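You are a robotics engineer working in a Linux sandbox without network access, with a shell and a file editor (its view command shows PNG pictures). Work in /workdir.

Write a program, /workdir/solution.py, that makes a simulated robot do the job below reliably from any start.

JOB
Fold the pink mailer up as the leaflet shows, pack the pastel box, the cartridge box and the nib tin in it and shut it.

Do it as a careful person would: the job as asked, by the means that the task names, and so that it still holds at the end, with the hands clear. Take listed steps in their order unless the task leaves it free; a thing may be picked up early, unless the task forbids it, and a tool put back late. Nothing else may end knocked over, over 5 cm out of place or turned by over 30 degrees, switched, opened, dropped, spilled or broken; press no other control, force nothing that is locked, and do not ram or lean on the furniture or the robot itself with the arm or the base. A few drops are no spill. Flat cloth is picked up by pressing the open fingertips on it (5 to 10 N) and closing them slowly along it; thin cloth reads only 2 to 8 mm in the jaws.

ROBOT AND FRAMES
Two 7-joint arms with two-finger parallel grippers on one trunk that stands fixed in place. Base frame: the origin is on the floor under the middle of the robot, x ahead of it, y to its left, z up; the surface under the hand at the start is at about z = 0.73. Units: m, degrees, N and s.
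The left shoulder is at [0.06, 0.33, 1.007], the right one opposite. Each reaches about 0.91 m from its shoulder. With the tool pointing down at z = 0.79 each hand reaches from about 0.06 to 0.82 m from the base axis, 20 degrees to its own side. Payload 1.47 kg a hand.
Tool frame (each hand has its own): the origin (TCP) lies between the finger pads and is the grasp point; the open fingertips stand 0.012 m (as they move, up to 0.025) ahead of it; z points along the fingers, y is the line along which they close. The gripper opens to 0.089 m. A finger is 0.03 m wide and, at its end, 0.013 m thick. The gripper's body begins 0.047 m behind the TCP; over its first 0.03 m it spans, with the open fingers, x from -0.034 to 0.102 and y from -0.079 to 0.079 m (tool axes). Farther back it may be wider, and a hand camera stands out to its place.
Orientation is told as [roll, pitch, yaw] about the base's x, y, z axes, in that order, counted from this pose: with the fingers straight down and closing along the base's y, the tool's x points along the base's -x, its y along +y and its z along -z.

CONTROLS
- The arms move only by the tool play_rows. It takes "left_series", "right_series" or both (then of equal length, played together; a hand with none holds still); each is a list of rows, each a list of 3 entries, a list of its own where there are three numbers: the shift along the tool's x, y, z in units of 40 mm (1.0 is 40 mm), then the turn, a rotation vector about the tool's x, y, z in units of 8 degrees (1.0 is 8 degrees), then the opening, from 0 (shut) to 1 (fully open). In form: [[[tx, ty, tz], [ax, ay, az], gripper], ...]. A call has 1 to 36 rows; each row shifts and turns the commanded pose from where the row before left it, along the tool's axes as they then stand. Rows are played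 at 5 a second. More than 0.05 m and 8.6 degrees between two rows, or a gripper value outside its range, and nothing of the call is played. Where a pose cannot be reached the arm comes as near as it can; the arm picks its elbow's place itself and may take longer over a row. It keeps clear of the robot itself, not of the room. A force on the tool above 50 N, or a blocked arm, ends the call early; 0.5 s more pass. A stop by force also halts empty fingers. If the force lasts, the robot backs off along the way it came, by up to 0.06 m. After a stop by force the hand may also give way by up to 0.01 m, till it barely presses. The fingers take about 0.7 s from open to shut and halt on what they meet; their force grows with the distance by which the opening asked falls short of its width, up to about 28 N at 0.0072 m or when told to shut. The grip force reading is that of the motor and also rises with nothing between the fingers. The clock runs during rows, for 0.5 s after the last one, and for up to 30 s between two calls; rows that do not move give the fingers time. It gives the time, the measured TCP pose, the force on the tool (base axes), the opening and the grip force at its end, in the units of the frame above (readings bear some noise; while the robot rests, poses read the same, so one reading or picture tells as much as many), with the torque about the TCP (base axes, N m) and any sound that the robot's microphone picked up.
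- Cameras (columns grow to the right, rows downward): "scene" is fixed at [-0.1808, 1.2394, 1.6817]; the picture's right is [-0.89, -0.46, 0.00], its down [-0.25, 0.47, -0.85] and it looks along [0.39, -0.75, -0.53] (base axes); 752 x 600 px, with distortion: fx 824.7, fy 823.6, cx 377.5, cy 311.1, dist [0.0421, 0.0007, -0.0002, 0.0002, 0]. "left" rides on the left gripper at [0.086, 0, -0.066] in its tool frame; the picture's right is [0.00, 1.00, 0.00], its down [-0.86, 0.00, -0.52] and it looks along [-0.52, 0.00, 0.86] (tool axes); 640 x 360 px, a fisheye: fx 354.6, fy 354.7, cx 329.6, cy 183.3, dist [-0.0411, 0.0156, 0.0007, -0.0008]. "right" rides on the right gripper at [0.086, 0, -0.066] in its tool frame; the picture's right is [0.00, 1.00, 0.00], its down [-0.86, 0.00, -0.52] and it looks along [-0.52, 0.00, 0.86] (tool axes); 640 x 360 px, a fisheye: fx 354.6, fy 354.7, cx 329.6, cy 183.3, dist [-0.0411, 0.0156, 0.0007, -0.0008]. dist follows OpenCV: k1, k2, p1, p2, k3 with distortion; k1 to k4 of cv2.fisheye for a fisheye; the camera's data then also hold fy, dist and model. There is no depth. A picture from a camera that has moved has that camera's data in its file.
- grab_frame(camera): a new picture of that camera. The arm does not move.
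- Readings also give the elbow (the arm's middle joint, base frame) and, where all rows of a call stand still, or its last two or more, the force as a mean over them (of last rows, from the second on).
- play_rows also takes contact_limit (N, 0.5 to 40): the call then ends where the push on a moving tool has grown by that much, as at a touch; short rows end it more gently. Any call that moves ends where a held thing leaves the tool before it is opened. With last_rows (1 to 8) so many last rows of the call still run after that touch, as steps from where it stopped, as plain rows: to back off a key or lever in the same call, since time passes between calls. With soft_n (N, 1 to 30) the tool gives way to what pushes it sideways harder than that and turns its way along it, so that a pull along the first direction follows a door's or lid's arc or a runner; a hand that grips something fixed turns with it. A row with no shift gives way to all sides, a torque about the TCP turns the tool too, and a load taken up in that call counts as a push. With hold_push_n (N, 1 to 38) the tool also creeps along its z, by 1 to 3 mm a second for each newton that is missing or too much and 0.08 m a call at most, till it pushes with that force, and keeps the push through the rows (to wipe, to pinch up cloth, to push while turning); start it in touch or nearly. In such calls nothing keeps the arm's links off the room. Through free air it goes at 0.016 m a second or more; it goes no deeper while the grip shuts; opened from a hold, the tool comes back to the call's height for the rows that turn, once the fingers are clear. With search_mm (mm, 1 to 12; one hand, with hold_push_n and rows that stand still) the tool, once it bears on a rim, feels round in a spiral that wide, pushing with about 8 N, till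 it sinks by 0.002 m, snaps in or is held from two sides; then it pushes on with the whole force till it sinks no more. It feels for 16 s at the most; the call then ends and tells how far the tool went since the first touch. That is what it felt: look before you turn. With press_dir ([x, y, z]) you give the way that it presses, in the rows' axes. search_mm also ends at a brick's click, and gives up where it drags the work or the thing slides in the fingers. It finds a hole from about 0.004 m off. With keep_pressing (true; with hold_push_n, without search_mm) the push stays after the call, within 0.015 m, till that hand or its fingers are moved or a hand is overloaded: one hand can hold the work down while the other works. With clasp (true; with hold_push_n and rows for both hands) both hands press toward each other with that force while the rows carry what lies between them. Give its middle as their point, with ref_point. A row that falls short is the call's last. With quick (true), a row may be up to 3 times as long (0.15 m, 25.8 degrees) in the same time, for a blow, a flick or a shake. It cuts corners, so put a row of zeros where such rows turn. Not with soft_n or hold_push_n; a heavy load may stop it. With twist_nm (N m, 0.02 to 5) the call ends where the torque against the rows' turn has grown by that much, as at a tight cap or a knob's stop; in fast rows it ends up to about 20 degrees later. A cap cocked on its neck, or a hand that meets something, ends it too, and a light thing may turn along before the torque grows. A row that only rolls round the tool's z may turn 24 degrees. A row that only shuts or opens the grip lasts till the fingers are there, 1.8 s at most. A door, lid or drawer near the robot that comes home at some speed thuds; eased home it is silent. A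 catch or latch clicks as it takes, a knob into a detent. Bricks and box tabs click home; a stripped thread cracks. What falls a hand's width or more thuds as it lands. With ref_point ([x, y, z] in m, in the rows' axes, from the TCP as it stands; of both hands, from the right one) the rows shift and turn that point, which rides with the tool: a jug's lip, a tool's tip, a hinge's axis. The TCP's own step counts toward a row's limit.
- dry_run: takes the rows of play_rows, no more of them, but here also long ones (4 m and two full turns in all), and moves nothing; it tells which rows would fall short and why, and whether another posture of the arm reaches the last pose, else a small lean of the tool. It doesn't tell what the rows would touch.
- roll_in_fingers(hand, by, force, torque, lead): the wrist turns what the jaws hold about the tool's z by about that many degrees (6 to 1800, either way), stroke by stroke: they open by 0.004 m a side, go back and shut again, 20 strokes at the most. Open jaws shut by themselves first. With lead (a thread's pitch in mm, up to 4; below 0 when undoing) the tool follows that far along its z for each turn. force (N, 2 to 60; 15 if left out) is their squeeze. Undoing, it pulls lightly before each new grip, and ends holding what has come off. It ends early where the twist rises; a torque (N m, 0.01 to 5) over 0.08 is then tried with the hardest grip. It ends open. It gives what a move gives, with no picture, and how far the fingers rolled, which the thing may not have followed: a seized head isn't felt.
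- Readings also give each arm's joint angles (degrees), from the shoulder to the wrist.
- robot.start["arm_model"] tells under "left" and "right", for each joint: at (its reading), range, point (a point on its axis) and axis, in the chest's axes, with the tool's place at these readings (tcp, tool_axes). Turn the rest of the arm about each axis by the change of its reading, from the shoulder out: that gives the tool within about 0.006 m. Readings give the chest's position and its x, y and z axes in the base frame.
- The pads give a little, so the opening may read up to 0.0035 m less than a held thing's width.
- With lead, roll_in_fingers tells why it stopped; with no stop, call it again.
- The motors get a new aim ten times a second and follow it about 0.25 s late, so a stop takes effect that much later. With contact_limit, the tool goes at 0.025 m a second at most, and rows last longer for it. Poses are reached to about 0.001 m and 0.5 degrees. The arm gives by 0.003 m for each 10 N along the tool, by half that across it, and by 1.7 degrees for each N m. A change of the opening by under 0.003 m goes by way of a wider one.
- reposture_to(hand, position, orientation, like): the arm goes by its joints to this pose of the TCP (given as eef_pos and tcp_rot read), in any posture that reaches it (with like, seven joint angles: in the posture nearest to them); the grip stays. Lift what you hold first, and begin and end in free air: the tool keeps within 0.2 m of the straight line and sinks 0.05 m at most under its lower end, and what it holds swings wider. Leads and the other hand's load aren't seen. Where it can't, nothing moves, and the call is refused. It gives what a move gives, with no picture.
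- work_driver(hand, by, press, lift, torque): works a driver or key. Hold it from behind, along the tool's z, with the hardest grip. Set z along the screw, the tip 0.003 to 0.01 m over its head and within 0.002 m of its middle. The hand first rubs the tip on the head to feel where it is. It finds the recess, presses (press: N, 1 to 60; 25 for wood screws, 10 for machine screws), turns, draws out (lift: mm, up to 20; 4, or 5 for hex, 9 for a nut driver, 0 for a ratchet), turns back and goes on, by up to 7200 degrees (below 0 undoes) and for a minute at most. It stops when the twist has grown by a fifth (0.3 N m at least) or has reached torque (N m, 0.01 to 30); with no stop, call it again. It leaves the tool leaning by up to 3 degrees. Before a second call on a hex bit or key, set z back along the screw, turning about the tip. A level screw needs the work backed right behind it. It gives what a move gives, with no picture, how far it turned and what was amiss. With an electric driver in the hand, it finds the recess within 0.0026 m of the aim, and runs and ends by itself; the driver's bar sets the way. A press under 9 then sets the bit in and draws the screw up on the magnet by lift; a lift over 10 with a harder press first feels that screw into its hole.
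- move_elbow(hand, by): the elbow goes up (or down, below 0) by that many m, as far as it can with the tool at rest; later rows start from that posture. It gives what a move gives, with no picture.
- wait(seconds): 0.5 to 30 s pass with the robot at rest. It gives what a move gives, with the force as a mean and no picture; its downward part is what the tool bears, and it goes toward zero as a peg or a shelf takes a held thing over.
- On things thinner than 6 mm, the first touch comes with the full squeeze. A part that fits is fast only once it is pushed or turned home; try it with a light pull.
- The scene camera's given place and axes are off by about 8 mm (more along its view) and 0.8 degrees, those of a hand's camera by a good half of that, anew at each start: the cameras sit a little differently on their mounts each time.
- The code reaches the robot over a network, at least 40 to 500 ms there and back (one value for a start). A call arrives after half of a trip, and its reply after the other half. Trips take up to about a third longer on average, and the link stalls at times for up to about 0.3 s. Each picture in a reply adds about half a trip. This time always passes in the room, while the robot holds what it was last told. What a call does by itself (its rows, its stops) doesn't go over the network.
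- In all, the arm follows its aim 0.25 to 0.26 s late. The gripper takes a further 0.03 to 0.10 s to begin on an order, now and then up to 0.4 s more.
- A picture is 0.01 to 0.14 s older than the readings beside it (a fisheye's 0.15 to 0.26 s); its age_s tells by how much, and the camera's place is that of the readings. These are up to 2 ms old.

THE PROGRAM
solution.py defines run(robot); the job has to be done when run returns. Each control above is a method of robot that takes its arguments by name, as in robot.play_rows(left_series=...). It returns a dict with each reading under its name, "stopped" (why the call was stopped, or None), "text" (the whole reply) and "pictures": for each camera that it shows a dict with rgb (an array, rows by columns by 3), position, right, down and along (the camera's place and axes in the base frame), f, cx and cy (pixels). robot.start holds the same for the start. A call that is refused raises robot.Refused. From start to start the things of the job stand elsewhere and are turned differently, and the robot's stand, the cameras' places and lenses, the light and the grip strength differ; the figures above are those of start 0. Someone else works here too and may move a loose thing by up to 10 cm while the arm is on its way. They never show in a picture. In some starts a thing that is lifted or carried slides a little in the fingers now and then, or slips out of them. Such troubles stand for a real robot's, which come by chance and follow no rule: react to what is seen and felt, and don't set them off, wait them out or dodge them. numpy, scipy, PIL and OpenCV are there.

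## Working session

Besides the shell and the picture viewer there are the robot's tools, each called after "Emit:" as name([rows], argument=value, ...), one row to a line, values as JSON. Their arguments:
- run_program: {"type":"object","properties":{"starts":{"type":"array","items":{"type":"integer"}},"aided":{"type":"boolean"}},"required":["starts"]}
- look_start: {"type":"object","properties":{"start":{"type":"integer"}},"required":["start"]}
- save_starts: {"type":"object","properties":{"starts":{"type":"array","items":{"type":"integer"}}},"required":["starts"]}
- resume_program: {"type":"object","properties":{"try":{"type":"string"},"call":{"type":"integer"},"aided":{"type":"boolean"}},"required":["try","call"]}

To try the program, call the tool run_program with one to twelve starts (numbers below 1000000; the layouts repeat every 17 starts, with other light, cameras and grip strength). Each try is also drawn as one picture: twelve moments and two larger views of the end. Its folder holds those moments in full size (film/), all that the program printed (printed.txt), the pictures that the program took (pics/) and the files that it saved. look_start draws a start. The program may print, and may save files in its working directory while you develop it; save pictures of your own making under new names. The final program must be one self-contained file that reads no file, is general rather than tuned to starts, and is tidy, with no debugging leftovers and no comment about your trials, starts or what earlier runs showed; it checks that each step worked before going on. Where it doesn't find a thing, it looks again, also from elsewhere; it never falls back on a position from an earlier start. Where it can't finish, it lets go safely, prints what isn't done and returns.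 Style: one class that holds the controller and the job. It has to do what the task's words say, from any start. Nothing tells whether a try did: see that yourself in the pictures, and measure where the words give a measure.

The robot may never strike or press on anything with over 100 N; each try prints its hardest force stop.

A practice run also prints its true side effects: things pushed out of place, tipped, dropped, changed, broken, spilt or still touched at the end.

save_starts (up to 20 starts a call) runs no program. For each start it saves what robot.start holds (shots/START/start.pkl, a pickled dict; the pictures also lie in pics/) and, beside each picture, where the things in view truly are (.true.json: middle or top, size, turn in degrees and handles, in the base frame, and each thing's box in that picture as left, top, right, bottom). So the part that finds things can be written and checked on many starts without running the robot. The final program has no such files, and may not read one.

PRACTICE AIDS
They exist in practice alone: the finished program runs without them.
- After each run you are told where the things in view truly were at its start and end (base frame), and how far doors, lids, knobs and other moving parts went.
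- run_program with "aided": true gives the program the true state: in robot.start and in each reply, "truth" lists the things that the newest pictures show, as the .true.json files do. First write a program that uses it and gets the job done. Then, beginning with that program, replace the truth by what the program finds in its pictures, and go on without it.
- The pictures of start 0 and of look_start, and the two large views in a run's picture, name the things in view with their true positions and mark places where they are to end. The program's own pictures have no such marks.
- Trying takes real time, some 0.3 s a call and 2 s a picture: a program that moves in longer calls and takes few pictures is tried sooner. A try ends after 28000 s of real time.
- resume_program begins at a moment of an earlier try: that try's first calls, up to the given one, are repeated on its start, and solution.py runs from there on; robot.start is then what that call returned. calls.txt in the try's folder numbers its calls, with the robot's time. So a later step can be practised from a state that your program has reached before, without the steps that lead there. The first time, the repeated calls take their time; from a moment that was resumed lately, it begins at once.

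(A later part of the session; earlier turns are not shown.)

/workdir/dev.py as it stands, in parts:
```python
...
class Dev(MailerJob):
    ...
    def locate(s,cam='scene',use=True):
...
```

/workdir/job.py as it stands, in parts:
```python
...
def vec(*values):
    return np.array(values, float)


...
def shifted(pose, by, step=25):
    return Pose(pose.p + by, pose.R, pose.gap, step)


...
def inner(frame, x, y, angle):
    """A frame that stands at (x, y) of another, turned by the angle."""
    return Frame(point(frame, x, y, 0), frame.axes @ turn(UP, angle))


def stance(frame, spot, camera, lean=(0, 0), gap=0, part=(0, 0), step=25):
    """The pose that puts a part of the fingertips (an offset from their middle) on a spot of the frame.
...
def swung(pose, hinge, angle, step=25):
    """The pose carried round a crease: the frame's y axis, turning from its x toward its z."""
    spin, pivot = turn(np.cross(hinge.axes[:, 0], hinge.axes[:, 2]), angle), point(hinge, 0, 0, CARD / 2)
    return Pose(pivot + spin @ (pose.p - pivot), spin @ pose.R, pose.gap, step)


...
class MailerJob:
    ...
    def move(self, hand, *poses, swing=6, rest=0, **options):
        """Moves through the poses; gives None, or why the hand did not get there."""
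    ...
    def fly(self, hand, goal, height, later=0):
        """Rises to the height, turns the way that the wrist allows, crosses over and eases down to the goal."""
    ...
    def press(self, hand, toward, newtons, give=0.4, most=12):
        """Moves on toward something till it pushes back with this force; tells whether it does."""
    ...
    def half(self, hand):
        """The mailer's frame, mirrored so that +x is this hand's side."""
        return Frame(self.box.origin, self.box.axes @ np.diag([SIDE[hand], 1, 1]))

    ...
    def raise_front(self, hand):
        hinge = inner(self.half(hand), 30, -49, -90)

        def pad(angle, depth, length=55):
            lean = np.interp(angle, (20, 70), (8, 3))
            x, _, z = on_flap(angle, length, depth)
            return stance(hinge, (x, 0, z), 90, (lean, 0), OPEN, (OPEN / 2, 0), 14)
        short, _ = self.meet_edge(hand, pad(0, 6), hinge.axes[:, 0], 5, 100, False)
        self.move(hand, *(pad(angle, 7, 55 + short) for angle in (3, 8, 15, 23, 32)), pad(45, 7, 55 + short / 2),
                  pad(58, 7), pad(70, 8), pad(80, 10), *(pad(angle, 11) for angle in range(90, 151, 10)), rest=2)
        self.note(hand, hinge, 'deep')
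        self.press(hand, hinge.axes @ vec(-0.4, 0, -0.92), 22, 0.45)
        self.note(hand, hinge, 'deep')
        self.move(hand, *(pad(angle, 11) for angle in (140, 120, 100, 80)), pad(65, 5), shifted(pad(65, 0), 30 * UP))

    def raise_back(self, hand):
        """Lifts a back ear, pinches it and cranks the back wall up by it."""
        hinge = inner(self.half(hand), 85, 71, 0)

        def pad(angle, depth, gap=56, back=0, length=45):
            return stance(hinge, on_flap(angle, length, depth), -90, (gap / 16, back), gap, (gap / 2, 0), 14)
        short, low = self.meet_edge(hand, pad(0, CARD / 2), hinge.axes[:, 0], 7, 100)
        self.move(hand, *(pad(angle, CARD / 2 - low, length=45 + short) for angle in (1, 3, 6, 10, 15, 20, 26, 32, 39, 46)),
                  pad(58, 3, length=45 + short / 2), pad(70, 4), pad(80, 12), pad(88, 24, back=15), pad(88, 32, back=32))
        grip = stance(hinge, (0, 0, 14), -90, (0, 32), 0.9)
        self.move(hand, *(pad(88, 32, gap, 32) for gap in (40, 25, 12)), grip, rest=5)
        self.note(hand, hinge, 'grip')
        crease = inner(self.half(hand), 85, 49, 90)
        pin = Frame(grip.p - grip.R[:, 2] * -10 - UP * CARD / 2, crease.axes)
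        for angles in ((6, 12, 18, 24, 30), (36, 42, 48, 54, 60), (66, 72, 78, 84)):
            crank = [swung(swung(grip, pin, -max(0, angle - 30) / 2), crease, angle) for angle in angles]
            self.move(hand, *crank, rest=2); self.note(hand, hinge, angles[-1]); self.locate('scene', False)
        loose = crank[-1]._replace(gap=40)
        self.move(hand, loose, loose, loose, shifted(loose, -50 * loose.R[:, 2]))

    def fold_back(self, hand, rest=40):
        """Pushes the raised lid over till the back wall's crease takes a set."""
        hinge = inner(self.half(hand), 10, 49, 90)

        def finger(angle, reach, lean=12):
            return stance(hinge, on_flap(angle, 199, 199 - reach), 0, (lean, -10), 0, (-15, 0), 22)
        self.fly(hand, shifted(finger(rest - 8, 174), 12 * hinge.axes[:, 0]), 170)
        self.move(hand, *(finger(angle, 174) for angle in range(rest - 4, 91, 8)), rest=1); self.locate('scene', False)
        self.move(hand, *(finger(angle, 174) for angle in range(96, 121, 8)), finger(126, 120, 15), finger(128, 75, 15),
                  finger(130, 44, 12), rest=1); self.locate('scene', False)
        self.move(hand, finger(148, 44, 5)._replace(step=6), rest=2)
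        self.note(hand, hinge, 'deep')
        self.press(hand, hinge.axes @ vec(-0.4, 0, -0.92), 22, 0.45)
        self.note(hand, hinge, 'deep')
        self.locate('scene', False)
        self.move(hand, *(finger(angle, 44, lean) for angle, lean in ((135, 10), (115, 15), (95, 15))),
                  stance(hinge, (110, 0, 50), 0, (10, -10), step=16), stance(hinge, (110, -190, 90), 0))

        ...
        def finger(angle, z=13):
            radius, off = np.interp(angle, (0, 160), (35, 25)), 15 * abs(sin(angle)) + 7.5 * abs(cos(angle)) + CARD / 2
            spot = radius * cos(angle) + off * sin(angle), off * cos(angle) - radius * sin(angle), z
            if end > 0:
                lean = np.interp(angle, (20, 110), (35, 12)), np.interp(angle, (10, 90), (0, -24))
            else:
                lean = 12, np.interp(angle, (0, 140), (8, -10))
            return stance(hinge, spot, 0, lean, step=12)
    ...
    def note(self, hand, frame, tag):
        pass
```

```bash
cd /workdir && python3 - <<'EOF'
s=open('job.py').read()
i=s.index("        grip = stance(hinge, (0, 0, 14)"); j=s.index("    def fold_back")
s=s[:i]+'''        grip = stance(hinge, (0, 0, 15), -90, (0, 36))
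        self.move(hand, *(pad(88, 31, gap, 36) for gap in (40, 25, 12)), grip, rest=4)
        self.note(hand, hinge, 'grip')
        crease = inner(self.half(hand), 85, 49, 90)
        crank = [swung(grip, crease, angle) for angle in range(6, 67, 6)]
        loose = crank[-1]._replace(gap=40)
        self.move(hand, *crank, loose, loose, loose)
        flatten = [stance(hinge, (x, 7, z), -90, (-6, 0), 40, (-20, 0)) for x, z in ((-16, 18), (10, 18), (22, 12), (29, -3))]
        flatten = [swung(pose, crease, 32, 10) for pose in flatten]
        self.move(hand, *flatten, rest=1); self.locate(hand, False)
        self.move(hand, shifted(flatten[-1], -50 * flatten[-1].R[:, 2]))

'''+s[j:]
s=s.replace("pad(88, 24, back=15), pad(88, 32, back=32))","pad(88, 24, back=15), pad(88, 31, back=36))")
s=s.replace("def fold_back(self, hand, rest=40):","def fold_back(self, hand, rest=32):")
s=s.replace("def finger(angle, reach, lean=12):","def finger(angle, reach, lean=8):")
s=s.replace("self.fly(hand, shifted(finger(rest - 8, 174), 12 * hinge.axes[:, 0]), 170)","self.fly(hand, shifted(finger(rest - 6, 172), 12 * hinge.axes[:, 0]), 170)")
s=s.replace("for angle in range(rest - 4, 91, 8)), rest=1); self.locate('scene', False)","for angle in range(rest - 4, 93, 8)), rest=1)")
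s=s.replace("for angle in range(96, 121, 8)), finger(126","for angle in range(98, 121, 7)), rest=1); self.locate('scene', False); self.note(hand, hinge, '119')\n        self.move(hand, finger(126")
s=s.replace("self.press(hand, hinge.axes @ vec(-0.4, 0, -0.92), 22, 0.45)","self.press(hand, hinge.axes @ vec(-0.4, 0, -0.92), 15, 0.6)")
open('job.py','w').write(s)
EOF
grep wait runs/052_start0/calls.txt
```

```text
33 90.0 s wait
68 168.2 s wait
92 222.3 s wait
```

Emit:
resume_program(try="050_start0", call=17, aided=true)

```text
start 0: the program ran to its end; ended at 233 s after 80 calls; force stops 0; side effects: none; picture: runs/053_start0/film.png
truly, at the start (base frame, m): pink mailer middle [0.336, -0.126, 0.731], turned -103.0 degrees; pastel box middle [0.499, 0.161, 0.739], turned -111.0 degrees; pink mailer inside top [0.34, -0.126, 0.733], turned -103.0 degrees; cartridge box middle [0.599, 0.105, 0.738], turned -114.0 degrees; nib tin middle [0.302, 0.188, 0.738], turned -58.0 degrees; pink mailer tuck flap middle [0.553, -0.175, 0.731], turned to -0.0 degrees (shut 90.0, open 0.0); pink mailer lid middle [0.484, -0.159, 0.731], turned to -0.0 degrees (shut 90.0, open 0.0); pink mailer right lid wing middle [0.463, -0.254, 0.731], turned to 0.0 degrees (shut 90.0, open 0.0); pink mailer left lid wing middle [0.506, -0.065, 0.731], turned to 0.0 degrees (shut 90.0, open 0.0); pink mailer back wall middle [0.411, -0.143, 0.731], turned to -0.0 degrees (shut 90.0, open 0.0); mailer leaflet middle [0.752, -0.064, 0.863], turned -92.0 degrees; pink mailer right back ear middle [0.386, -0.246, 0.731], turned to 0.0 degrees (shut 90.0, open 0.0); pink mailer left back ear middle [0.433, -0.039, 0.731], turned to 0.0 degrees (shut 90.0, open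 0.0); teal art marker cap middle [0.42, 0.289, 0.74], turned 82.0 degrees; yellow art marker cap middle [0.328, 0.286, 0.74], turned 102.0 degrees; pink mailer right outer wall middle [0.31, -0.239, 0.731], turned to -0.0 degrees (shut 90.0, open 0.0)
truly, at the end (base frame, m): pink mailer middle [0.43, -0.024, 0.742], turned -90.0 degrees; pastel box middle [0.521, 0.301, 0.739], turned -90.0 degrees; pink mailer inside top [0.434, -0.024, 0.742], turned -90.0 degrees; cartridge box middle [0.59, 0.299, 0.738], turned -90.0 degrees; nib tin middle [0.56, 0.201, 0.738], turned -90.0 degrees; pink mailer right inner wall middle [0.431, -0.201, 0.742], turned to -0.0 degrees (shut 90.0, open 0.0); yellow art marker cap middle [0.328, 0.286, 0.74], turned 102.0 degrees; pink mailer right wall top middle [0.431, -0.171, 0.742], turned to -0.0 degrees (shut 90.0, open 0.0); pink mailer right front ear middle [0.379, -0.13, 0.778], turned to -9.6 degrees (shut 90.0, open 0.0); pink mailer left front ear middle [0.378, 0.082, 0.778], turned to -10.7 degrees (shut 90.0, open 0.0); pink mailer right outer wall middle [0.43, -0.14, 0.742], turned to 0.1 degrees (shut 90.0, open 0.0); blue art marker cap middle [0.307, 0.336, 0.74], turned 102.0 degrees; pink mailer left inner wall middle [0.429, 0.153, 0.742], turned to 0.2 degrees (shut 90.0, open 0.0); teal art marker cap middle [0.42, 0.289, 0.74], turned 82.0 degrees; pink mailer right back ear middle [0.503, -0.128, 0.743], turned to 17.9 degrees (shut 90.0, open 0.0); pink mailer left wall top middle [0.429, 0.123, 0.742], turned to -0.3 degrees (shut 90.0, open 0.0)
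truly, parts that move: pink mailer tuck flap turns from 90 (shut) to 0 (open) degrees: -0 at the start, -0 to 0.1 on the way, 0.1 at the end; pink mailer lid turns from 90 (shut) to 0 (open) degrees: -0 at the start, -0.4 to 0.1 on the way, -0.3 at the end; pink mailer right lid wing turns from 90 (shut) to 0 (open) degrees: 0 at the start, -0.1 to 0.2 on the way, 0.1 at the end; pink mailer left lid wing turns from 90 (shut) to 0 (open) degrees: 0 at the start, -0.3 to 0 on the way, -0.2 at the end; pink mailer back wall turns from 90 (shut) to 0 (open) degrees: -0 at the start, -0 to 23.1 on the way, 22.6 at the end; pink mailer right back ear turns from 90 (shut) to 0 (open) degrees: 0 at the start, -1.6 to 90 on the way, 17.9 at the end; pink mailer left back ear turns from 90 (shut) to 0 (open) degrees: 0 at the start, 0 to 0.1 on the way, 0.1 at the end; pink mailer right outer wall turns from 90 (shut) to 0 (open) degrees: -0 at the start, -0 to 0.1 on the way, 0.1 at the end
   at [ 336.3 -126. ] -102.8 tilt 0 t=56 
err 123 push right (112+108j) -168 104.0 -> 324 -34 -89.5
   at [323. -37.] -89.0 tilt 0 t=78 
err 17 push right (92.3+198.8j) -120 16.0 -> 309 -29 -89.3
   at [306. -29.] -89.0 tilt 0 t=93 
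MARK placed 94.5
   at [306.2 -29.7] -89.5 tilt 0 t=104 
   preload r tip [ -3.8  -0.3 -12.2] err [ 2.6 -0.5  0.9] gap 88.8/0 F [5.9 1.2 2.2]
   deep r tip [-81.9  -1.6  32.2] err [-0.2 -1.5  5.4] gap 89.0/0 F [4.6 0.4 9.1]
   deep r tip [-84.3  -1.7  26.8] err [ 0.2 -1.6  6.5] gap 89.0/1 F [ 5.   1.9 11. ]
   at [309.8 -31. ] -87.8 tilt 0 t=127 fw=84 lfe=-11 rfe=-11
   preload r tip [ -2.8   1.3 -20. ] err [2.4 1.5 0.9] gap 57.2/4 F [6.5 3.  2. ]
   grip r tip [-0.5  1.2 15.4] err [-0.5  1.4  0.5] gap 3.0/24 F [ 2.5 -1.6  2.3]
   at [309.  -30.8] -88.1 tilt 0 t=155 bw=17 fw=78 lfe=-11 rbe=-2
   at [309. -31.] -88.0 tilt 0 t=158 bw=17 fw=78 lfe=-11 rbe=18 rfe=-10
   at [312.  -30.8] -88.1 tilt 18 t=168 lfe=-11 rfe=-10
MARK raised 169.9
   at [309.  -30.8] -88.1 tilt 0 t=178 bw=18 fw=78 lfe=-11
   at [307.9 -31. ] -88.7 tilt 0 t=189 bw=21 fw=78 lfe=-11 rfe=-10
   119 r tip [-69.    0.5 155. ] err [-0.7  0.5  2.9] gap 0.1/23 F [-0.3  0.7 -0.2]
   at [307.9 -31. ] -88.7 tilt 0 t=193 bw=21 fw=78 lfe=-11 rbe=18
   deep r tip [-21.4   0.9  26. ] err [0.3 0.8 1.6] gap 0.1/22 F [-0.1 -0.1  0.1]
   deep r tip [-26.8  -0.1  14.9] err [-0.3 -0.2  1.6] gap 0.1/23 F [0.  0.1 0.1]
   at [307.9 -31. ] -88.7 tilt 0 t=202 bw=21 fw=78 lfe=-11 rbe=18 rfe=-10
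   at [311.  -30.2] -88.6 tilt 20 t=215 lfe=-11 rfe=-10
   grip r tip [ 30.5 -47.   24.8] err [0.5 2.1 3. ] gap 2.9/25 F [-0.1 -0.1  0.2]
   at [430. -24.] -89.8 tilt 12 t=230 lfe=-11 rbe=18 rfe=-10
MARK walls 232.4
```

```bash
cd /workdir && cat job.py
```

```text
import re
from collections import namedtuple

import numpy as np
from scipy.spatial.transform import Rotation

Pose = namedtuple('Pose', 'p R gap step', defaults=(25,))
Frame = namedtuple('Frame', 'origin axes')

HANDS = ('left', 'right')
OTHER = {'left': 'right', 'right': 'left'}
SIDE = {'left': -1, 'right': 1}
SHOULDER = {'left': np.array([60., 330., 0.]), 'right': np.array([60., -330., 0.])}
UP = np.array([0., 0., 1.])
TOOL_DOWN = np.diag([-1., 1., -1.])
OPEN = 88.8
CARD = 2.6

# The flat blank in mm: x to its right side, y toward its lid, from the middle of its floor.
HALF_OUTLINE = [(85, -104), (85, -102), (106, -100.5), (130, -85), (130, -51), (143, -50), (150, -46.5), (203.5, -43),
                (203.5, 43), (150, 46.5), (143, 50), (130, 51), (130, 85), (106, 100.5), (85, 103), (77.3, 107),
                (92, 110), (107, 124), (123.5, 148), (123.5, 177), (77.3, 192), (73, 198.5), (73, 228), (67, 242),
                (53, 248)]
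OUTLINE = np.array(HALF_OUTLINE + [(-x, y) for x, y in HALF_OUTLINE[::-1]])
# Where a finger can push the blank: x, y, the middle heading of the push and how far it may stray from that.
PINS = [(145, 57.3, 225, 45), (145, -57.3, 135, 45), (112, 108, 182, 42), (92.3, 198.8, 216, 36), (183, 51.5, 266, 10),
        (183, -51.5, 94, 10), (45, -110.8, 90, 10), (30, 254.8, 270, 10), (218.5, 28, 180, 10), (218.5, -28, 180, 10)]
BALANCE = 49j
GYRATION = 122
CELL = 4
MAP_CORNER = 100 - 800j
MAP_SHAPE = (250, 400)


def vec(*values):
    return np.array(values, float)


def cos(angle):
    return np.cos(np.radians(angle))


def sin(angle):
    return np.sin(np.radians(angle))


def heading(angle):
    return vec(cos(angle), sin(angle), 0)


def azimuth(v):
    return np.degrees(np.arctan2(v[1], v[0]))


def wrap(angle):
    return (angle + 180) % 360 - 180


def turn(axis, angle):
    return Rotation.from_rotvec(np.asarray(axis, float) * angle, degrees=True).as_matrix()


def rotvec(R):
    return Rotation.from_matrix(R).as_rotvec(degrees=True)


def ahead(gap):
    """How far the fingertips stand ahead of the TCP at this opening."""
    return np.sqrt(55 ** 2 - (gap / 2 - 8.9) ** 2) - 29.85


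def tip(pose):
    return pose.p + pose.R[:, 2] * ahead(pose.gap)


def shifted(pose, by, step=25):
    return Pose(pose.p + by, pose.R, pose.gap, step)


def point(frame, *local):
    return frame.origin + frame.axes @ vec(*local)


def inner(frame, x, y, angle):
    """A frame that stands at (x, y) of another, turned by the angle."""
    return Frame(point(frame, x, y, 0), frame.axes @ turn(UP, angle))


def stance(frame, spot, camera, lean=(0, 0), gap=0, part=(0, 0), step=25):
    """The pose that puts a part of the fingertips (an offset from their middle) on a spot of the frame.

    camera is the heading of the camera's side, lean how far the wrist leans toward the frame's x and y.
    """
    side = frame.axes @ heading(camera)
    tilt = turn(np.cross(UP, frame.axes @ vec(*lean, 0)), 1)
    R = tilt @ np.stack([side, np.cross(side, UP), -UP], 1)
    return Pose(point(frame, *spot) - tilt @ frame.axes @ vec(*part, 0) - R[:, 2] * ahead(gap), R, gap, step)


def swung(pose, hinge, angle, step=25):
    """The pose carried round a crease: the frame's y axis, turning from its x toward its z."""
    spin, pivot = turn(np.cross(hinge.axes[:, 0], hinge.axes[:, 2]), angle), point(hinge, 0, 0, CARD / 2)
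    return Pose(pivot + spin @ (pose.p - pivot), spin @ pose.R, pose.gap, step)


def on_flap(angle, length, depth):
    """Where an upright finger's inner edge stands to hold a flap at this angle, reaching so deep past its end."""
    reach = (length * cos(angle), length * sin(angle) - depth) if angle < 90 else \
        ((length - depth) * cos(angle), (length - depth) * sin(angle))
    return reach[0] + CARD / 2 * sin(angle), 0, reach[1] + CARD / 2 * (1 - cos(angle))


def along_outline(corners, spacing):
    """Evenly spaced points round a polygon, as complex numbers."""
    ring = np.r_[corners, corners[:1]] @ (1, 1j)
    run = np.r_[0, np.cumsum(abs(np.diff(ring)))]
    return np.interp(np.arange(0, run[-1], spacing), run, ring)


def pushes():
    """Each push of the blank: the finger's spot, its way in, the push's direction and the blank's turn per mm."""
    found = []
    for x, y, middle, spread in PINS:
        for angle in np.linspace(middle - spread, middle + spread, 2 * (spread // 10) + 1):
            push = np.array([complex(x, y), complex(cos(middle), sin(middle)), complex(cos(angle), sin(angle))])
            found += [push, -push.conj()]
    spot, inward, direction = np.array(found).T
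    return spot, inward, direction, ((spot - BALANCE).conj() * direction).imag / GYRATION ** 2


def pushed(middle, yaw, direction, curve, length):
    """Where a push leaves the blank's middle of balance, and its yaw in radians."""
    swing = curve * length
    return middle + direction * np.exp(1j * (yaw + swing / 2)) * length * np.sinc(swing / 2 / np.pi), yaw + swing


class MailerJob:
    def __init__(self, robot):
        self.robot = robot
        self.reply = robot.start
        self.aim = {hand: self.measured(hand) for hand in HANDS}
        self.table = Frame(vec(0, 0, 730), np.eye(3))
        self.box = None

    # Controller

    def measured(self, hand):
        R = Rotation.from_euler('xyz', self.reply[hand + '_tcp_rot'], degrees=True).as_matrix() @ TOOL_DOWN
        return Pose(1000 * vec(*self.reply[hand + '_eef_pos']), R, 1000 * self.reply[hand + '_finger_gap'])

    def force(self, hand):
        return vec(*self.reply.get(hand + '_mean force', self.reply[hand + '_contact_force']))

    def route(self, hand, poses, swing=6):
        """One pose a row, from the present aim through the given poses."""
        path = [self.aim[hand]]
        for goal in poses:
            start = path[-1]
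            spin = rotvec(start.R.T @ goal.R)
            rows = max(np.linalg.norm(goal.p - start.p) / goal.step, np.linalg.norm(spin) / swing)
            rows = max(1, int(np.ceil(rows - 1e-3)))
            path += [Pose(start.p + (goal.p - start.p) * k / rows, start.R @ turn(spin, k / rows), goal.gap)
                     for k in range(1, rows + 1)]
        return path[1:]

    def rows(self, hand, path):
        return [[(a.R.T @ (b.p - a.p) / 40).tolist(), (rotvec(a.R.T @ b.R) / 8).tolist(),
                 float(np.clip(b.gap / OPEN, 0, 1))] for a, b in zip([self.aim[hand]] + path, path)]

    def send(self, hand, path, **options):
        self.reply = self.robot.play_rows(**{hand + '_series': self.rows(hand, path)}, **options)
        stopped = self.reply['stopped']
        if stopped or 'short by' in self.reply['text']:
            self.aim[hand] = self.measured(hand)._replace(gap=path[-1].gap)
            return stopped or 'out of reach'
        self.aim[hand] = path[-1]
        return None

    def move(self, hand, *poses, swing=6, rest=0, **options):
        """Moves through the poses; gives None, or why the hand did not get there."""
        path = self.route(hand, poses, swing)
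        path += [path[-1]] * rest
        for first in range(0, len(path), 36):
            trouble = self.send(hand, path[first:first + 36], **options)
            if trouble:
                return trouble
        return None

    def home(self, hand, pose):
        """Goes to a pose in free air by the joints, in the arm's natural posture."""
        outward = azimuth(pose.p - SHOULDER[hand])
        like = [SIDE[hand] * outward, 10, 0, 120, 0, 50, -SIDE[hand] * wrap(azimuth(pose.R[:, 0]) - outward)]
        angles = Rotation.from_matrix(pose.R @ TOOL_DOWN).as_euler('xyz', degrees=True)
        self.reply = self.robot.reposture_to(hand=hand, position=(pose.p / 1000).tolist(),
                                             orientation=angles.tolist(), like=like)
        self.aim[hand] = pose._replace(gap=self.aim[hand].gap)

    def upright(self, pose, height):
        axis = np.cross(pose.R[:, 2], -UP)
        R = turn(axis / max(np.linalg.norm(axis), 1e-9), np.degrees(np.arccos(min(1, -pose.R[2, 2])))) @ pose.R
        spot = tip(pose)
        spot[2] = max(spot[2], self.table.origin[2] + height)
        return Pose(spot + UP * ahead(pose.gap), R, pose.gap, 50)

    def fly(self, hand, goal, height, later=0):
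        """Rises to the height, turns the way that the wrist allows, crosses over and eases down to the goal."""
        a, b = self.upright(self.aim[hand], height), self.upright(goal, height)
        out_a, out_b = azimuth(a.p - SHOULDER[hand]), azimuth(b.p - SHOULDER[hand])
        twist = -SIDE[hand] * self.reply[hand + '_joint angles'][6]
        twist += wrap(azimuth(a.R[:, 0]) - out_a - twist)
        spin = wrap(azimuth(b.R[:, 0]) + later - out_b) - later - twist + wrap(out_b - out_a)
        rows = int(max(1, np.ceil(abs(spin) / 22), np.ceil(np.linalg.norm(b.p - a.p) / 50)))
        across = [Pose(a.p + (b.p - a.p) * k / rows, turn(UP, spin * k / rows) @ a.R, goal.gap, 50)
                  for k in range(1, rows + 1)]
        drop = tip(b)[2] - tip(goal)[2]
        down = [shifted(goal, UP * rise, 45) for rise in (drop, 70, 40, 20, 7, 0) if rise <= drop + 1e-6]
        return self.move(hand, a, a, *across, *down, swing=22.5, quick=True)

    def land(self, hand, pose, sink):
        """The poses that set the fingers down gently and push them in by sink, without a sideways thrust."""
        back = heading(azimuth(SHOULDER[hand] - pose.p))
        return [shifted(pose, 5 * UP, 8), shifted(pose, -2 * UP, 2), shifted(pose, (0.3 * back - UP) * sink, 2.5)]

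    def hold(self, hand, pose, height, push=28):
        """Pins the card to the table with the shut fingers."""
        self.fly(hand, shifted(pose, 20 * UP), height)
        self.move(hand, *self.land(hand, pose, 5), rest=1)
        for _ in range(2):
            felt = self.force(hand)
            more = vec(felt[0] / 4, felt[1] / 4, (felt[2] - push) / 3)
            self.move(hand, shifted(self.aim[hand], np.clip(more, -6, 6), 2.5), rest=1)

    def press(self, hand, toward, newtons, give=0.4, most=12):
        """Moves on toward something till it pushes back with this force; tells whether it does."""
        for _ in range(6):
            missing = newtons + self.force(hand) @ toward
            if abs(missing) < max(1, 0.2 * newtons):
                return True
            more = np.clip(missing * give, -3, min(3, most))
            most -= more
            if abs(more) < 0.2 or self.move(hand, shifted(self.aim[hand], toward * more, 1.5), rest=2):
                break
        return False

    # Carrying the things

    def grip_pose(self, frame, width, camera, clear=3):
        return stance(frame, (0, 0, clear), camera, gap=width)

    def pick(self, hand, frame, size, camera):
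        pose = self.grip_pose(frame, size[1], camera)._replace(gap=min(OPEN, size[1] + 32))
        self.fly(hand, shifted(pose, 10 * UP), 100)
        self.move(hand, pose._replace(step=6), pose._replace(gap=size[1] + 8), pose._replace(gap=size[1] - 12), rest=3)
        return abs(self.measured(hand).gap - size[1]) < 6

    def put(self, hand, frame, size, camera, height=100):
        pose = self.grip_pose(frame, size[1], camera, 3.5)._replace(gap=size[1] - 12)
        self.fly(hand, shifted(pose, 10 * UP), height)
        loose = pose._replace(gap=size[1] + 8)
        self.move(hand, pose._replace(step=4), loose, loose, shifted(loose, 30 * UP, 15))

    # Placing the blank

    def clearance(self, spots):
        """How far spots of the table (complex numbers) are from things that must not be touched."""
        cells = (spots - MAP_CORNER) / CELL
        return self.room[np.clip(cells.real.astype(int), 0, MAP_SHAPE[0] - 1),
                         np.clip(cells.imag.astype(int), 0, MAP_SHAPE[1] - 1)]

    def misplacement(self, middle, yaw):
        return np.hypot(abs(middle - self.site), 200 * np.angle(np.exp(1j * (yaw + np.pi / 2))))

    def balance(self):
        return complex(*point(self.box, 0, BALANCE.imag, 0)[:2]), np.radians(azimuth(self.box.axes[:, 0]))

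    def plan_push(self):
        """The first push (hand, number, length) of a short series that brings the blank to the work site."""
        spot, inward, direction, curve = (v[None, :, None] for v in pushes())
        lengths = vec(0, 8, 16, 28, 44, 62, 82, 104, 128, 154, 182)
        rim = along_outline(OUTLINE, 24) - BALANCE
        middle, yaw = (np.array([v]) for v in self.balance())
        first, best = None, (np.inf, None)
        for depth in range(1, 8):
            middles, yaws = pushed(middle[:, None, None], yaw[:, None, None], direction, curve, lengths)
            spin = np.exp(1j * yaws)
            finger = middles + spin * (spot - BALANCE - 14 * inward * (lengths == 0))
            room = self.clearance(middles[..., None] + spin[..., None] * rim).min(-1)
            free = (room >= np.minimum(room[..., :1], 14)) & (middles.real > self.edge + 70)
            free &= (self.clearance(finger) > 30) & (finger.real > max(self.edge, 240))
            reach = [abs(finger - complex(*SHOULDER[hand][:2])) for hand in HANDS]
            able = [np.logical_and.accumulate(free & (r > 240) & (r < 700), -1) for r in reach]
            cost = np.where((able[0] | able[1]) & (lengths > 0), self.misplacement(middles, yaws), np.inf).ravel()
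            order = np.argsort(cost)[:np.isfinite(cost).sum()]
            if not len(order):
                break
            middles, yaws = middles.ravel()[order], yaws.ravel()[order]
            grain = max(6, min(30, cost[order[0]] / 4))
            cells = np.round(np.c_[middles.real, middles.imag, 150 * yaws] / grain)
            keep = np.sort(np.unique(cells, axis=0, return_index=True)[1])[:70]
            parent, number, length = np.unravel_index(order[keep], finger.shape)
            if first is None:
                left = able[0] & (~able[1] | (reach[0] < reach[1]))
                first = np.c_[~left[parent, number, length], number, lengths[length]]
            else:
                first = first[parent]
            middle, yaw = middles[keep], yaws[keep]
            score = max(cost[order[0]], 8) + 6 * depth
            if score < best[0]:
                best = score, first[0]
            if cost[order[0]] < 12:
                break
        return None if best[1] is None else (HANDS[int(best[1][0])], int(best[1][1]), best[1][2])

    def push_blank(self, hand, number, length):
        spot, inward, direction, curve = (v[number] for v in pushes())
        middles, yaws = pushed(*self.balance(), direction, curve, np.linspace(0, length, int(length // 30) + 2))
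        track = middles + np.exp(1j * yaws) * (spot - BALANCE)
        track = np.r_[track[0] - 14 * inward * np.exp(1j * yaws[0]), track]
        half = len(track) // 2
        outward = np.angle(track[half] - complex(*SHOULDER[hand][:2]), True)

        def awkward(flip):
            camera = np.degrees(yaws) + flip
            lens = track[1:].real + 100 * cos(camera)
            return abs(wrap(camera[half] - outward)) + 200 * (lens.max() > self.leaflet + 20 or lens.min() < 200)
        cameras = np.degrees(np.r_[yaws[0], yaws]) + min((0, 180), key=awkward)
        poses = [stance(self.table, (z.real, z.imag, 0), camera) for z, camera in zip(track, cameras)]
        self.fly(hand, shifted(poses[0], 20 * UP), 100, cameras[half] - cameras[0])
        self.move(hand, *self.land(hand, poses[0], 3))
        self.press(hand, -UP, 6)
        sunk = self.aim[hand].p - poses[0].p
        self.move(hand, *(shifted(pose, sunk, 6.5) for pose in poses[1:]))
        away = -6 * inward * np.exp(1j * yaws[-1])
        self.move(hand, shifted(poses[-1], vec(away.real, away.imag, 0), 4), shifted(poses[-1], vec(away.real, away.imag, 25)))

    # Folding

    def half(self, hand):
        """The mailer's frame, mirrored so that +x is this hand's side."""
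        return Frame(self.box.origin, self.box.axes @ np.diag([SIDE[hand], 1, 1]))

    def meet_edge(self, hand, pose, outward, newtons, height, on_table=True):
        """Brings a finger down beside a flat flap and leans it on the flap's edge; gives the aim's offset."""
        beside = shifted(pose, 8 * outward)
        self.fly(hand, shifted(beside, 20 * UP), height)
        self.move(hand, *self.land(hand, beside, 1), rest=2)
        self.move(hand, shifted(self.aim[hand], -6 * outward, 4), shifted(self.aim[hand], -11 * outward, 2), rest=2)
        for _ in range(5):
            felt = self.force(hand)
            rise = np.clip((felt[2] - 2.5) / 6, -1, 1) * on_table
            advance = np.clip((newtons - felt @ outward) / 1.8, -3, 5)
            if abs(rise) < 0.35 and abs(advance) < 0.8:
                break
            self.move(hand, shifted(self.aim[hand], rise * UP - advance * outward, 2), rest=2)
        self.note(hand, Frame(pose.p, np.c_[outward, np.cross(UP, outward), UP]), 'preload')
        return (self.aim[hand].p - pose.p) @ outward, (self.aim[hand].p - pose.p)[2]

    def pin_floor(self, hand, y=-5, forward=0):
        self.hold(hand, stance(self.half(hand), (45, y, CARD), 0, (26, -forward)), 110)

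    def let_go(self, hand):
        """Takes a pinning finger off the card and the hand out of the way."""
        self.move(hand, shifted(self.measured(hand)._replace(gap=0), 3 * UP, 4), shifted(self.measured(hand)._replace(gap=0), 70 * UP))
        self.aside(hand)

    def aside(self, hand):
        self.fly(hand, stance(self.half(hand), (240, 0, 170), 0, gap=self.aim[hand].gap), 110)

    def raise_front(self, hand):
        hinge = inner(self.half(hand), 30, -49, -90)

        def pad(angle, depth, length=55):
            lean = np.interp(angle, (20, 70), (8, 3))
            x, _, z = on_flap(angle, length, depth)
            return stance(hinge, (x, 0, z), 90, (lean, 0), OPEN, (OPEN / 2, 0), 14)
        short, _ = self.meet_edge(hand, pad(0, 6), hinge.axes[:, 0], 5, 100, False)
        self.move(hand, *(pad(angle, 7, 55 + short) for angle in (3, 8, 15, 23, 32)), pad(45, 7, 55 + short / 2),
                  pad(58, 7), pad(70, 8), pad(80, 10), *(pad(angle, 11) for angle in range(90, 151, 10)), rest=2)
        self.note(hand, hinge, 'deep')
        self.press(hand, hinge.axes @ vec(-0.4, 0, -0.92), 15, 0.6)
        self.note(hand, hinge, 'deep')
        self.move(hand, *(pad(angle, 11) for angle in (140, 120, 100, 80)), pad(65, 5), shifted(pad(65, 0), 30 * UP))

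    def raise_back(self, hand):
        """Lifts a back ear, pinches it and cranks the back wall up by it."""
        hinge = inner(self.half(hand), 85, 71, 0)

        def pad(angle, depth, gap=56, back=0, length=45):
            return stance(hinge, on_flap(angle, length, depth), -90, (gap / 16, back), gap, (gap / 2, 0), 14)
        short, low = self.meet_edge(hand, pad(0, CARD / 2), hinge.axes[:, 0], 7, 100)
        self.move(hand, *(pad(angle, CARD / 2 - low, length=45 + short) for angle in (1, 3, 6, 10, 15, 20, 26, 32, 39, 46)),
                  pad(58, 3, length=45 + short / 2), pad(70, 4), pad(80, 12), pad(88, 24, back=15), pad(88, 31, back=36))
        grip = stance(hinge, (0, 0, 15), -90, (0, 36))
        self.move(hand, *(pad(88, 31, gap, 36) for gap in (40, 25, 12)), grip, rest=4)
        self.note(hand, hinge, 'grip')
        crease = inner(self.half(hand), 85, 49, 90)
        crank = [swung(grip, crease, angle) for angle in range(6, 67, 6)]
        loose = crank[-1]._replace(gap=40)
        self.move(hand, *crank, loose, loose, loose)
        flatten = [stance(hinge, (x, 7, z), -90, (-6, 0), 40, (-20, 0)) for x, z in ((-16, 18), (10, 18), (22, 12), (29, -3))]
        flatten = [swung(pose, crease, 32, 10) for pose in flatten]
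        self.move(hand, *flatten, rest=1); self.locate(hand, False)
        self.move(hand, shifted(flatten[-1], -50 * flatten[-1].R[:, 2]))

    def fold_back(self, hand, rest=32):
        """Pushes the raised lid over till the back wall's crease takes a set."""
        hinge = inner(self.half(hand), 10, 49, 90)

        def finger(angle, reach, lean=8):
            return stance(hinge, on_flap(angle, 199, 199 - reach), 0, (lean, -10), 0, (-15, 0), 22)
        self.fly(hand, shifted(finger(rest - 6, 172), 12 * hinge.axes[:, 0]), 170)
        self.move(hand, *(finger(angle, 174) for angle in range(rest - 4, 93, 8)), rest=1)
        self.move(hand, *(finger(angle, 174) for angle in range(98, 121, 7)), rest=1); self.locate('scene', False); self.note(hand, hinge, '119')
        self.move(hand, finger(126, 120, 15), finger(128, 75, 15),
                  finger(130, 44, 12), rest=1); self.locate('scene', False)
        self.move(hand, finger(148, 44, 5)._replace(step=6), rest=2)
        self.note(hand, hinge, 'deep')
        self.press(hand, hinge.axes @ vec(-0.4, 0, -0.92), 15, 0.6)
        self.note(hand, hinge, 'deep')
        self.locate('scene', False)
        self.move(hand, *(finger(angle, 44, lean) for angle, lean in ((135, 10), (115, 15), (95, 15))),
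                  stance(hinge, (110, 0, 50), 0, (10, -10), step=16), stance(hinge, (110, -190, 90), 0))

    def slide_box(self, hand, goal):
        """Drags the box by its front wall to another place."""
        def grip(frame, gap, z=22):
            return stance(frame, (30 * SIDE[hand], -49, z), 90 - 90 * SIDE[hand], gap=gap, step=14)
        self.fly(hand, shifted(grip(self.box, 50, 70), -6 * self.box.axes[:, 1]), 110)
        self.move(hand, grip(self.box, 50), grip(self.box, 20), grip(self.box, 0), rest=4)
        self.note(hand, self.box, 'grip')
        self.move(hand, grip(goal, 0), rest=2)
        self.move(hand, grip(goal, 44), grip(goal, 44), grip(goal, 44), grip(goal, 44, 90))
        self.box = goal

    def fold_ear(self, hand, end, wall):
        """Swings an ear in and well past square; end is 1 for the back and -1 for the front, wall its wall's angle."""
        half = self.half(hand)
        hinge = Frame(point(half, 85, end * (49 + 14 * cos(wall)), 0), half.axes @ np.diag([1, end, 1]))

        def finger(angle, z=13):
            radius, off = np.interp(angle, (0, 160), (35, 25)), 15 * abs(sin(angle)) + 7.5 * abs(cos(angle)) + CARD / 2
            spot = radius * cos(angle) + off * sin(angle), off * cos(angle) - radius * sin(angle), z
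            if end > 0:
                lean = np.interp(angle, (20, 110), (35, 12)), np.interp(angle, (10, 90), (0, -24))
            else:
                lean = 12, np.interp(angle, (0, 140), (8, -10))
            return stance(hinge, spot, 0, lean, step=12)
        start = finger(-32)
        self.fly(hand, shifted(start, hinge.axes @ vec(25, 5, 40)), 110)
        self.move(hand, start, *(finger(angle) for angle in range(-15, 166, 15)), rest=2)
        self.note(hand, hinge, 'ear')
        self.locate(hand, False)
        self.move(hand, *(finger(angle) for angle in range(145, 64, -20)), shifted(finger(65), hinge.axes @ vec(45, 0, 20)))

    def raise_side(self, hand):
        """Stands the inner wall up, then lifts the outer wall by the fold between them."""
        half = self.half(hand)
        top, foot = inner(half, 146.5, -27, 0), inner(half, 88, -27, 0)

        def finger(hinge, angle, length, depth, lean=0):
            return stance(hinge, on_flap(angle, length, depth), 0, (lean, 0), 0, (-15, 0), 12)
        outward = half.axes[:, 0]
        short, low = self.meet_edge(hand, finger(top, 0, 57, CARD / 2), outward, 9, 110)
        self.move(hand, *(finger(top, angle, 57 + short, CARD / 2 - low) for angle in (1, 3, 6, 10, 15, 20, 26, 32, 39, 46)),
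                  finger(top, 58, 55, 4), finger(top, 70, 57, 14), finger(top, 80, 57, 30), finger(top, 86, 57, 50),
                  finger(top, 86, 57, 56)._replace(step=3), rest=2)
        self.note(hand, foot, 'stood'); self.locate(hand, False)
        self.press(hand, -outward, 6, 0.6)
        self.note(hand, foot, 'pressed')
        reach = (tip(self.aim[hand]) - foot.origin) @ outward - 15
        self.move(hand, *(finger(foot, angle, min(reach, 56), 1 + angle / 6, angle / 5) for angle in (3, 7, 12, 18, 25, 33, 42)),
                  *(finger(foot, angle, 56, 12, 8) for angle in (52, 64, 76, 88)), rest=2)
        self.note(hand, foot, 'up'); self.locate(hand, False)
        self.move(hand, finger(foot, 65, 56, 12, 8), finger(foot, 40, 75, 5, 8))

    def roll_side(self, hand):
        """Tips the inner wall over the ears with one finger, straddles both walls and squeezes the tab home."""
        half = self.half(hand)

        def jaws(inside, z, gap=50, step=12):
            return stance(half, (inside, -4, z), -90, gap=gap, part=(-gap / 2, 0), step=step)
        self.fly(hand, jaws(165, 86), 120)
        self.move(hand, jaws(100, 86), jaws(62, 82), jaws(49, 68), rest=1)
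        self.note(hand, half, 'over'); self.locate(hand, False)
        self.move(hand, jaws(48, 40, step=8), jaws(50, 18, step=8), rest=1)
        self.note(hand, half, 'down'); self.locate(hand, False)
        self.move(hand, *(jaws(84.5 - gap * 0.69, 15, gap) for gap in (44, 38, 32, 26, 20)), jaws(77, 15, 14), jaws(80, 15, 8),
                  jaws(84.5, 15, 0), rest=4)
        self.note(hand, half, 'squeezed'); self.locate(hand, False)
        self.move(hand, *[jaws(70, 15, 29)] * 3, jaws(70, 90, 29))

    def note(self, hand, frame, tag):
        pass
```

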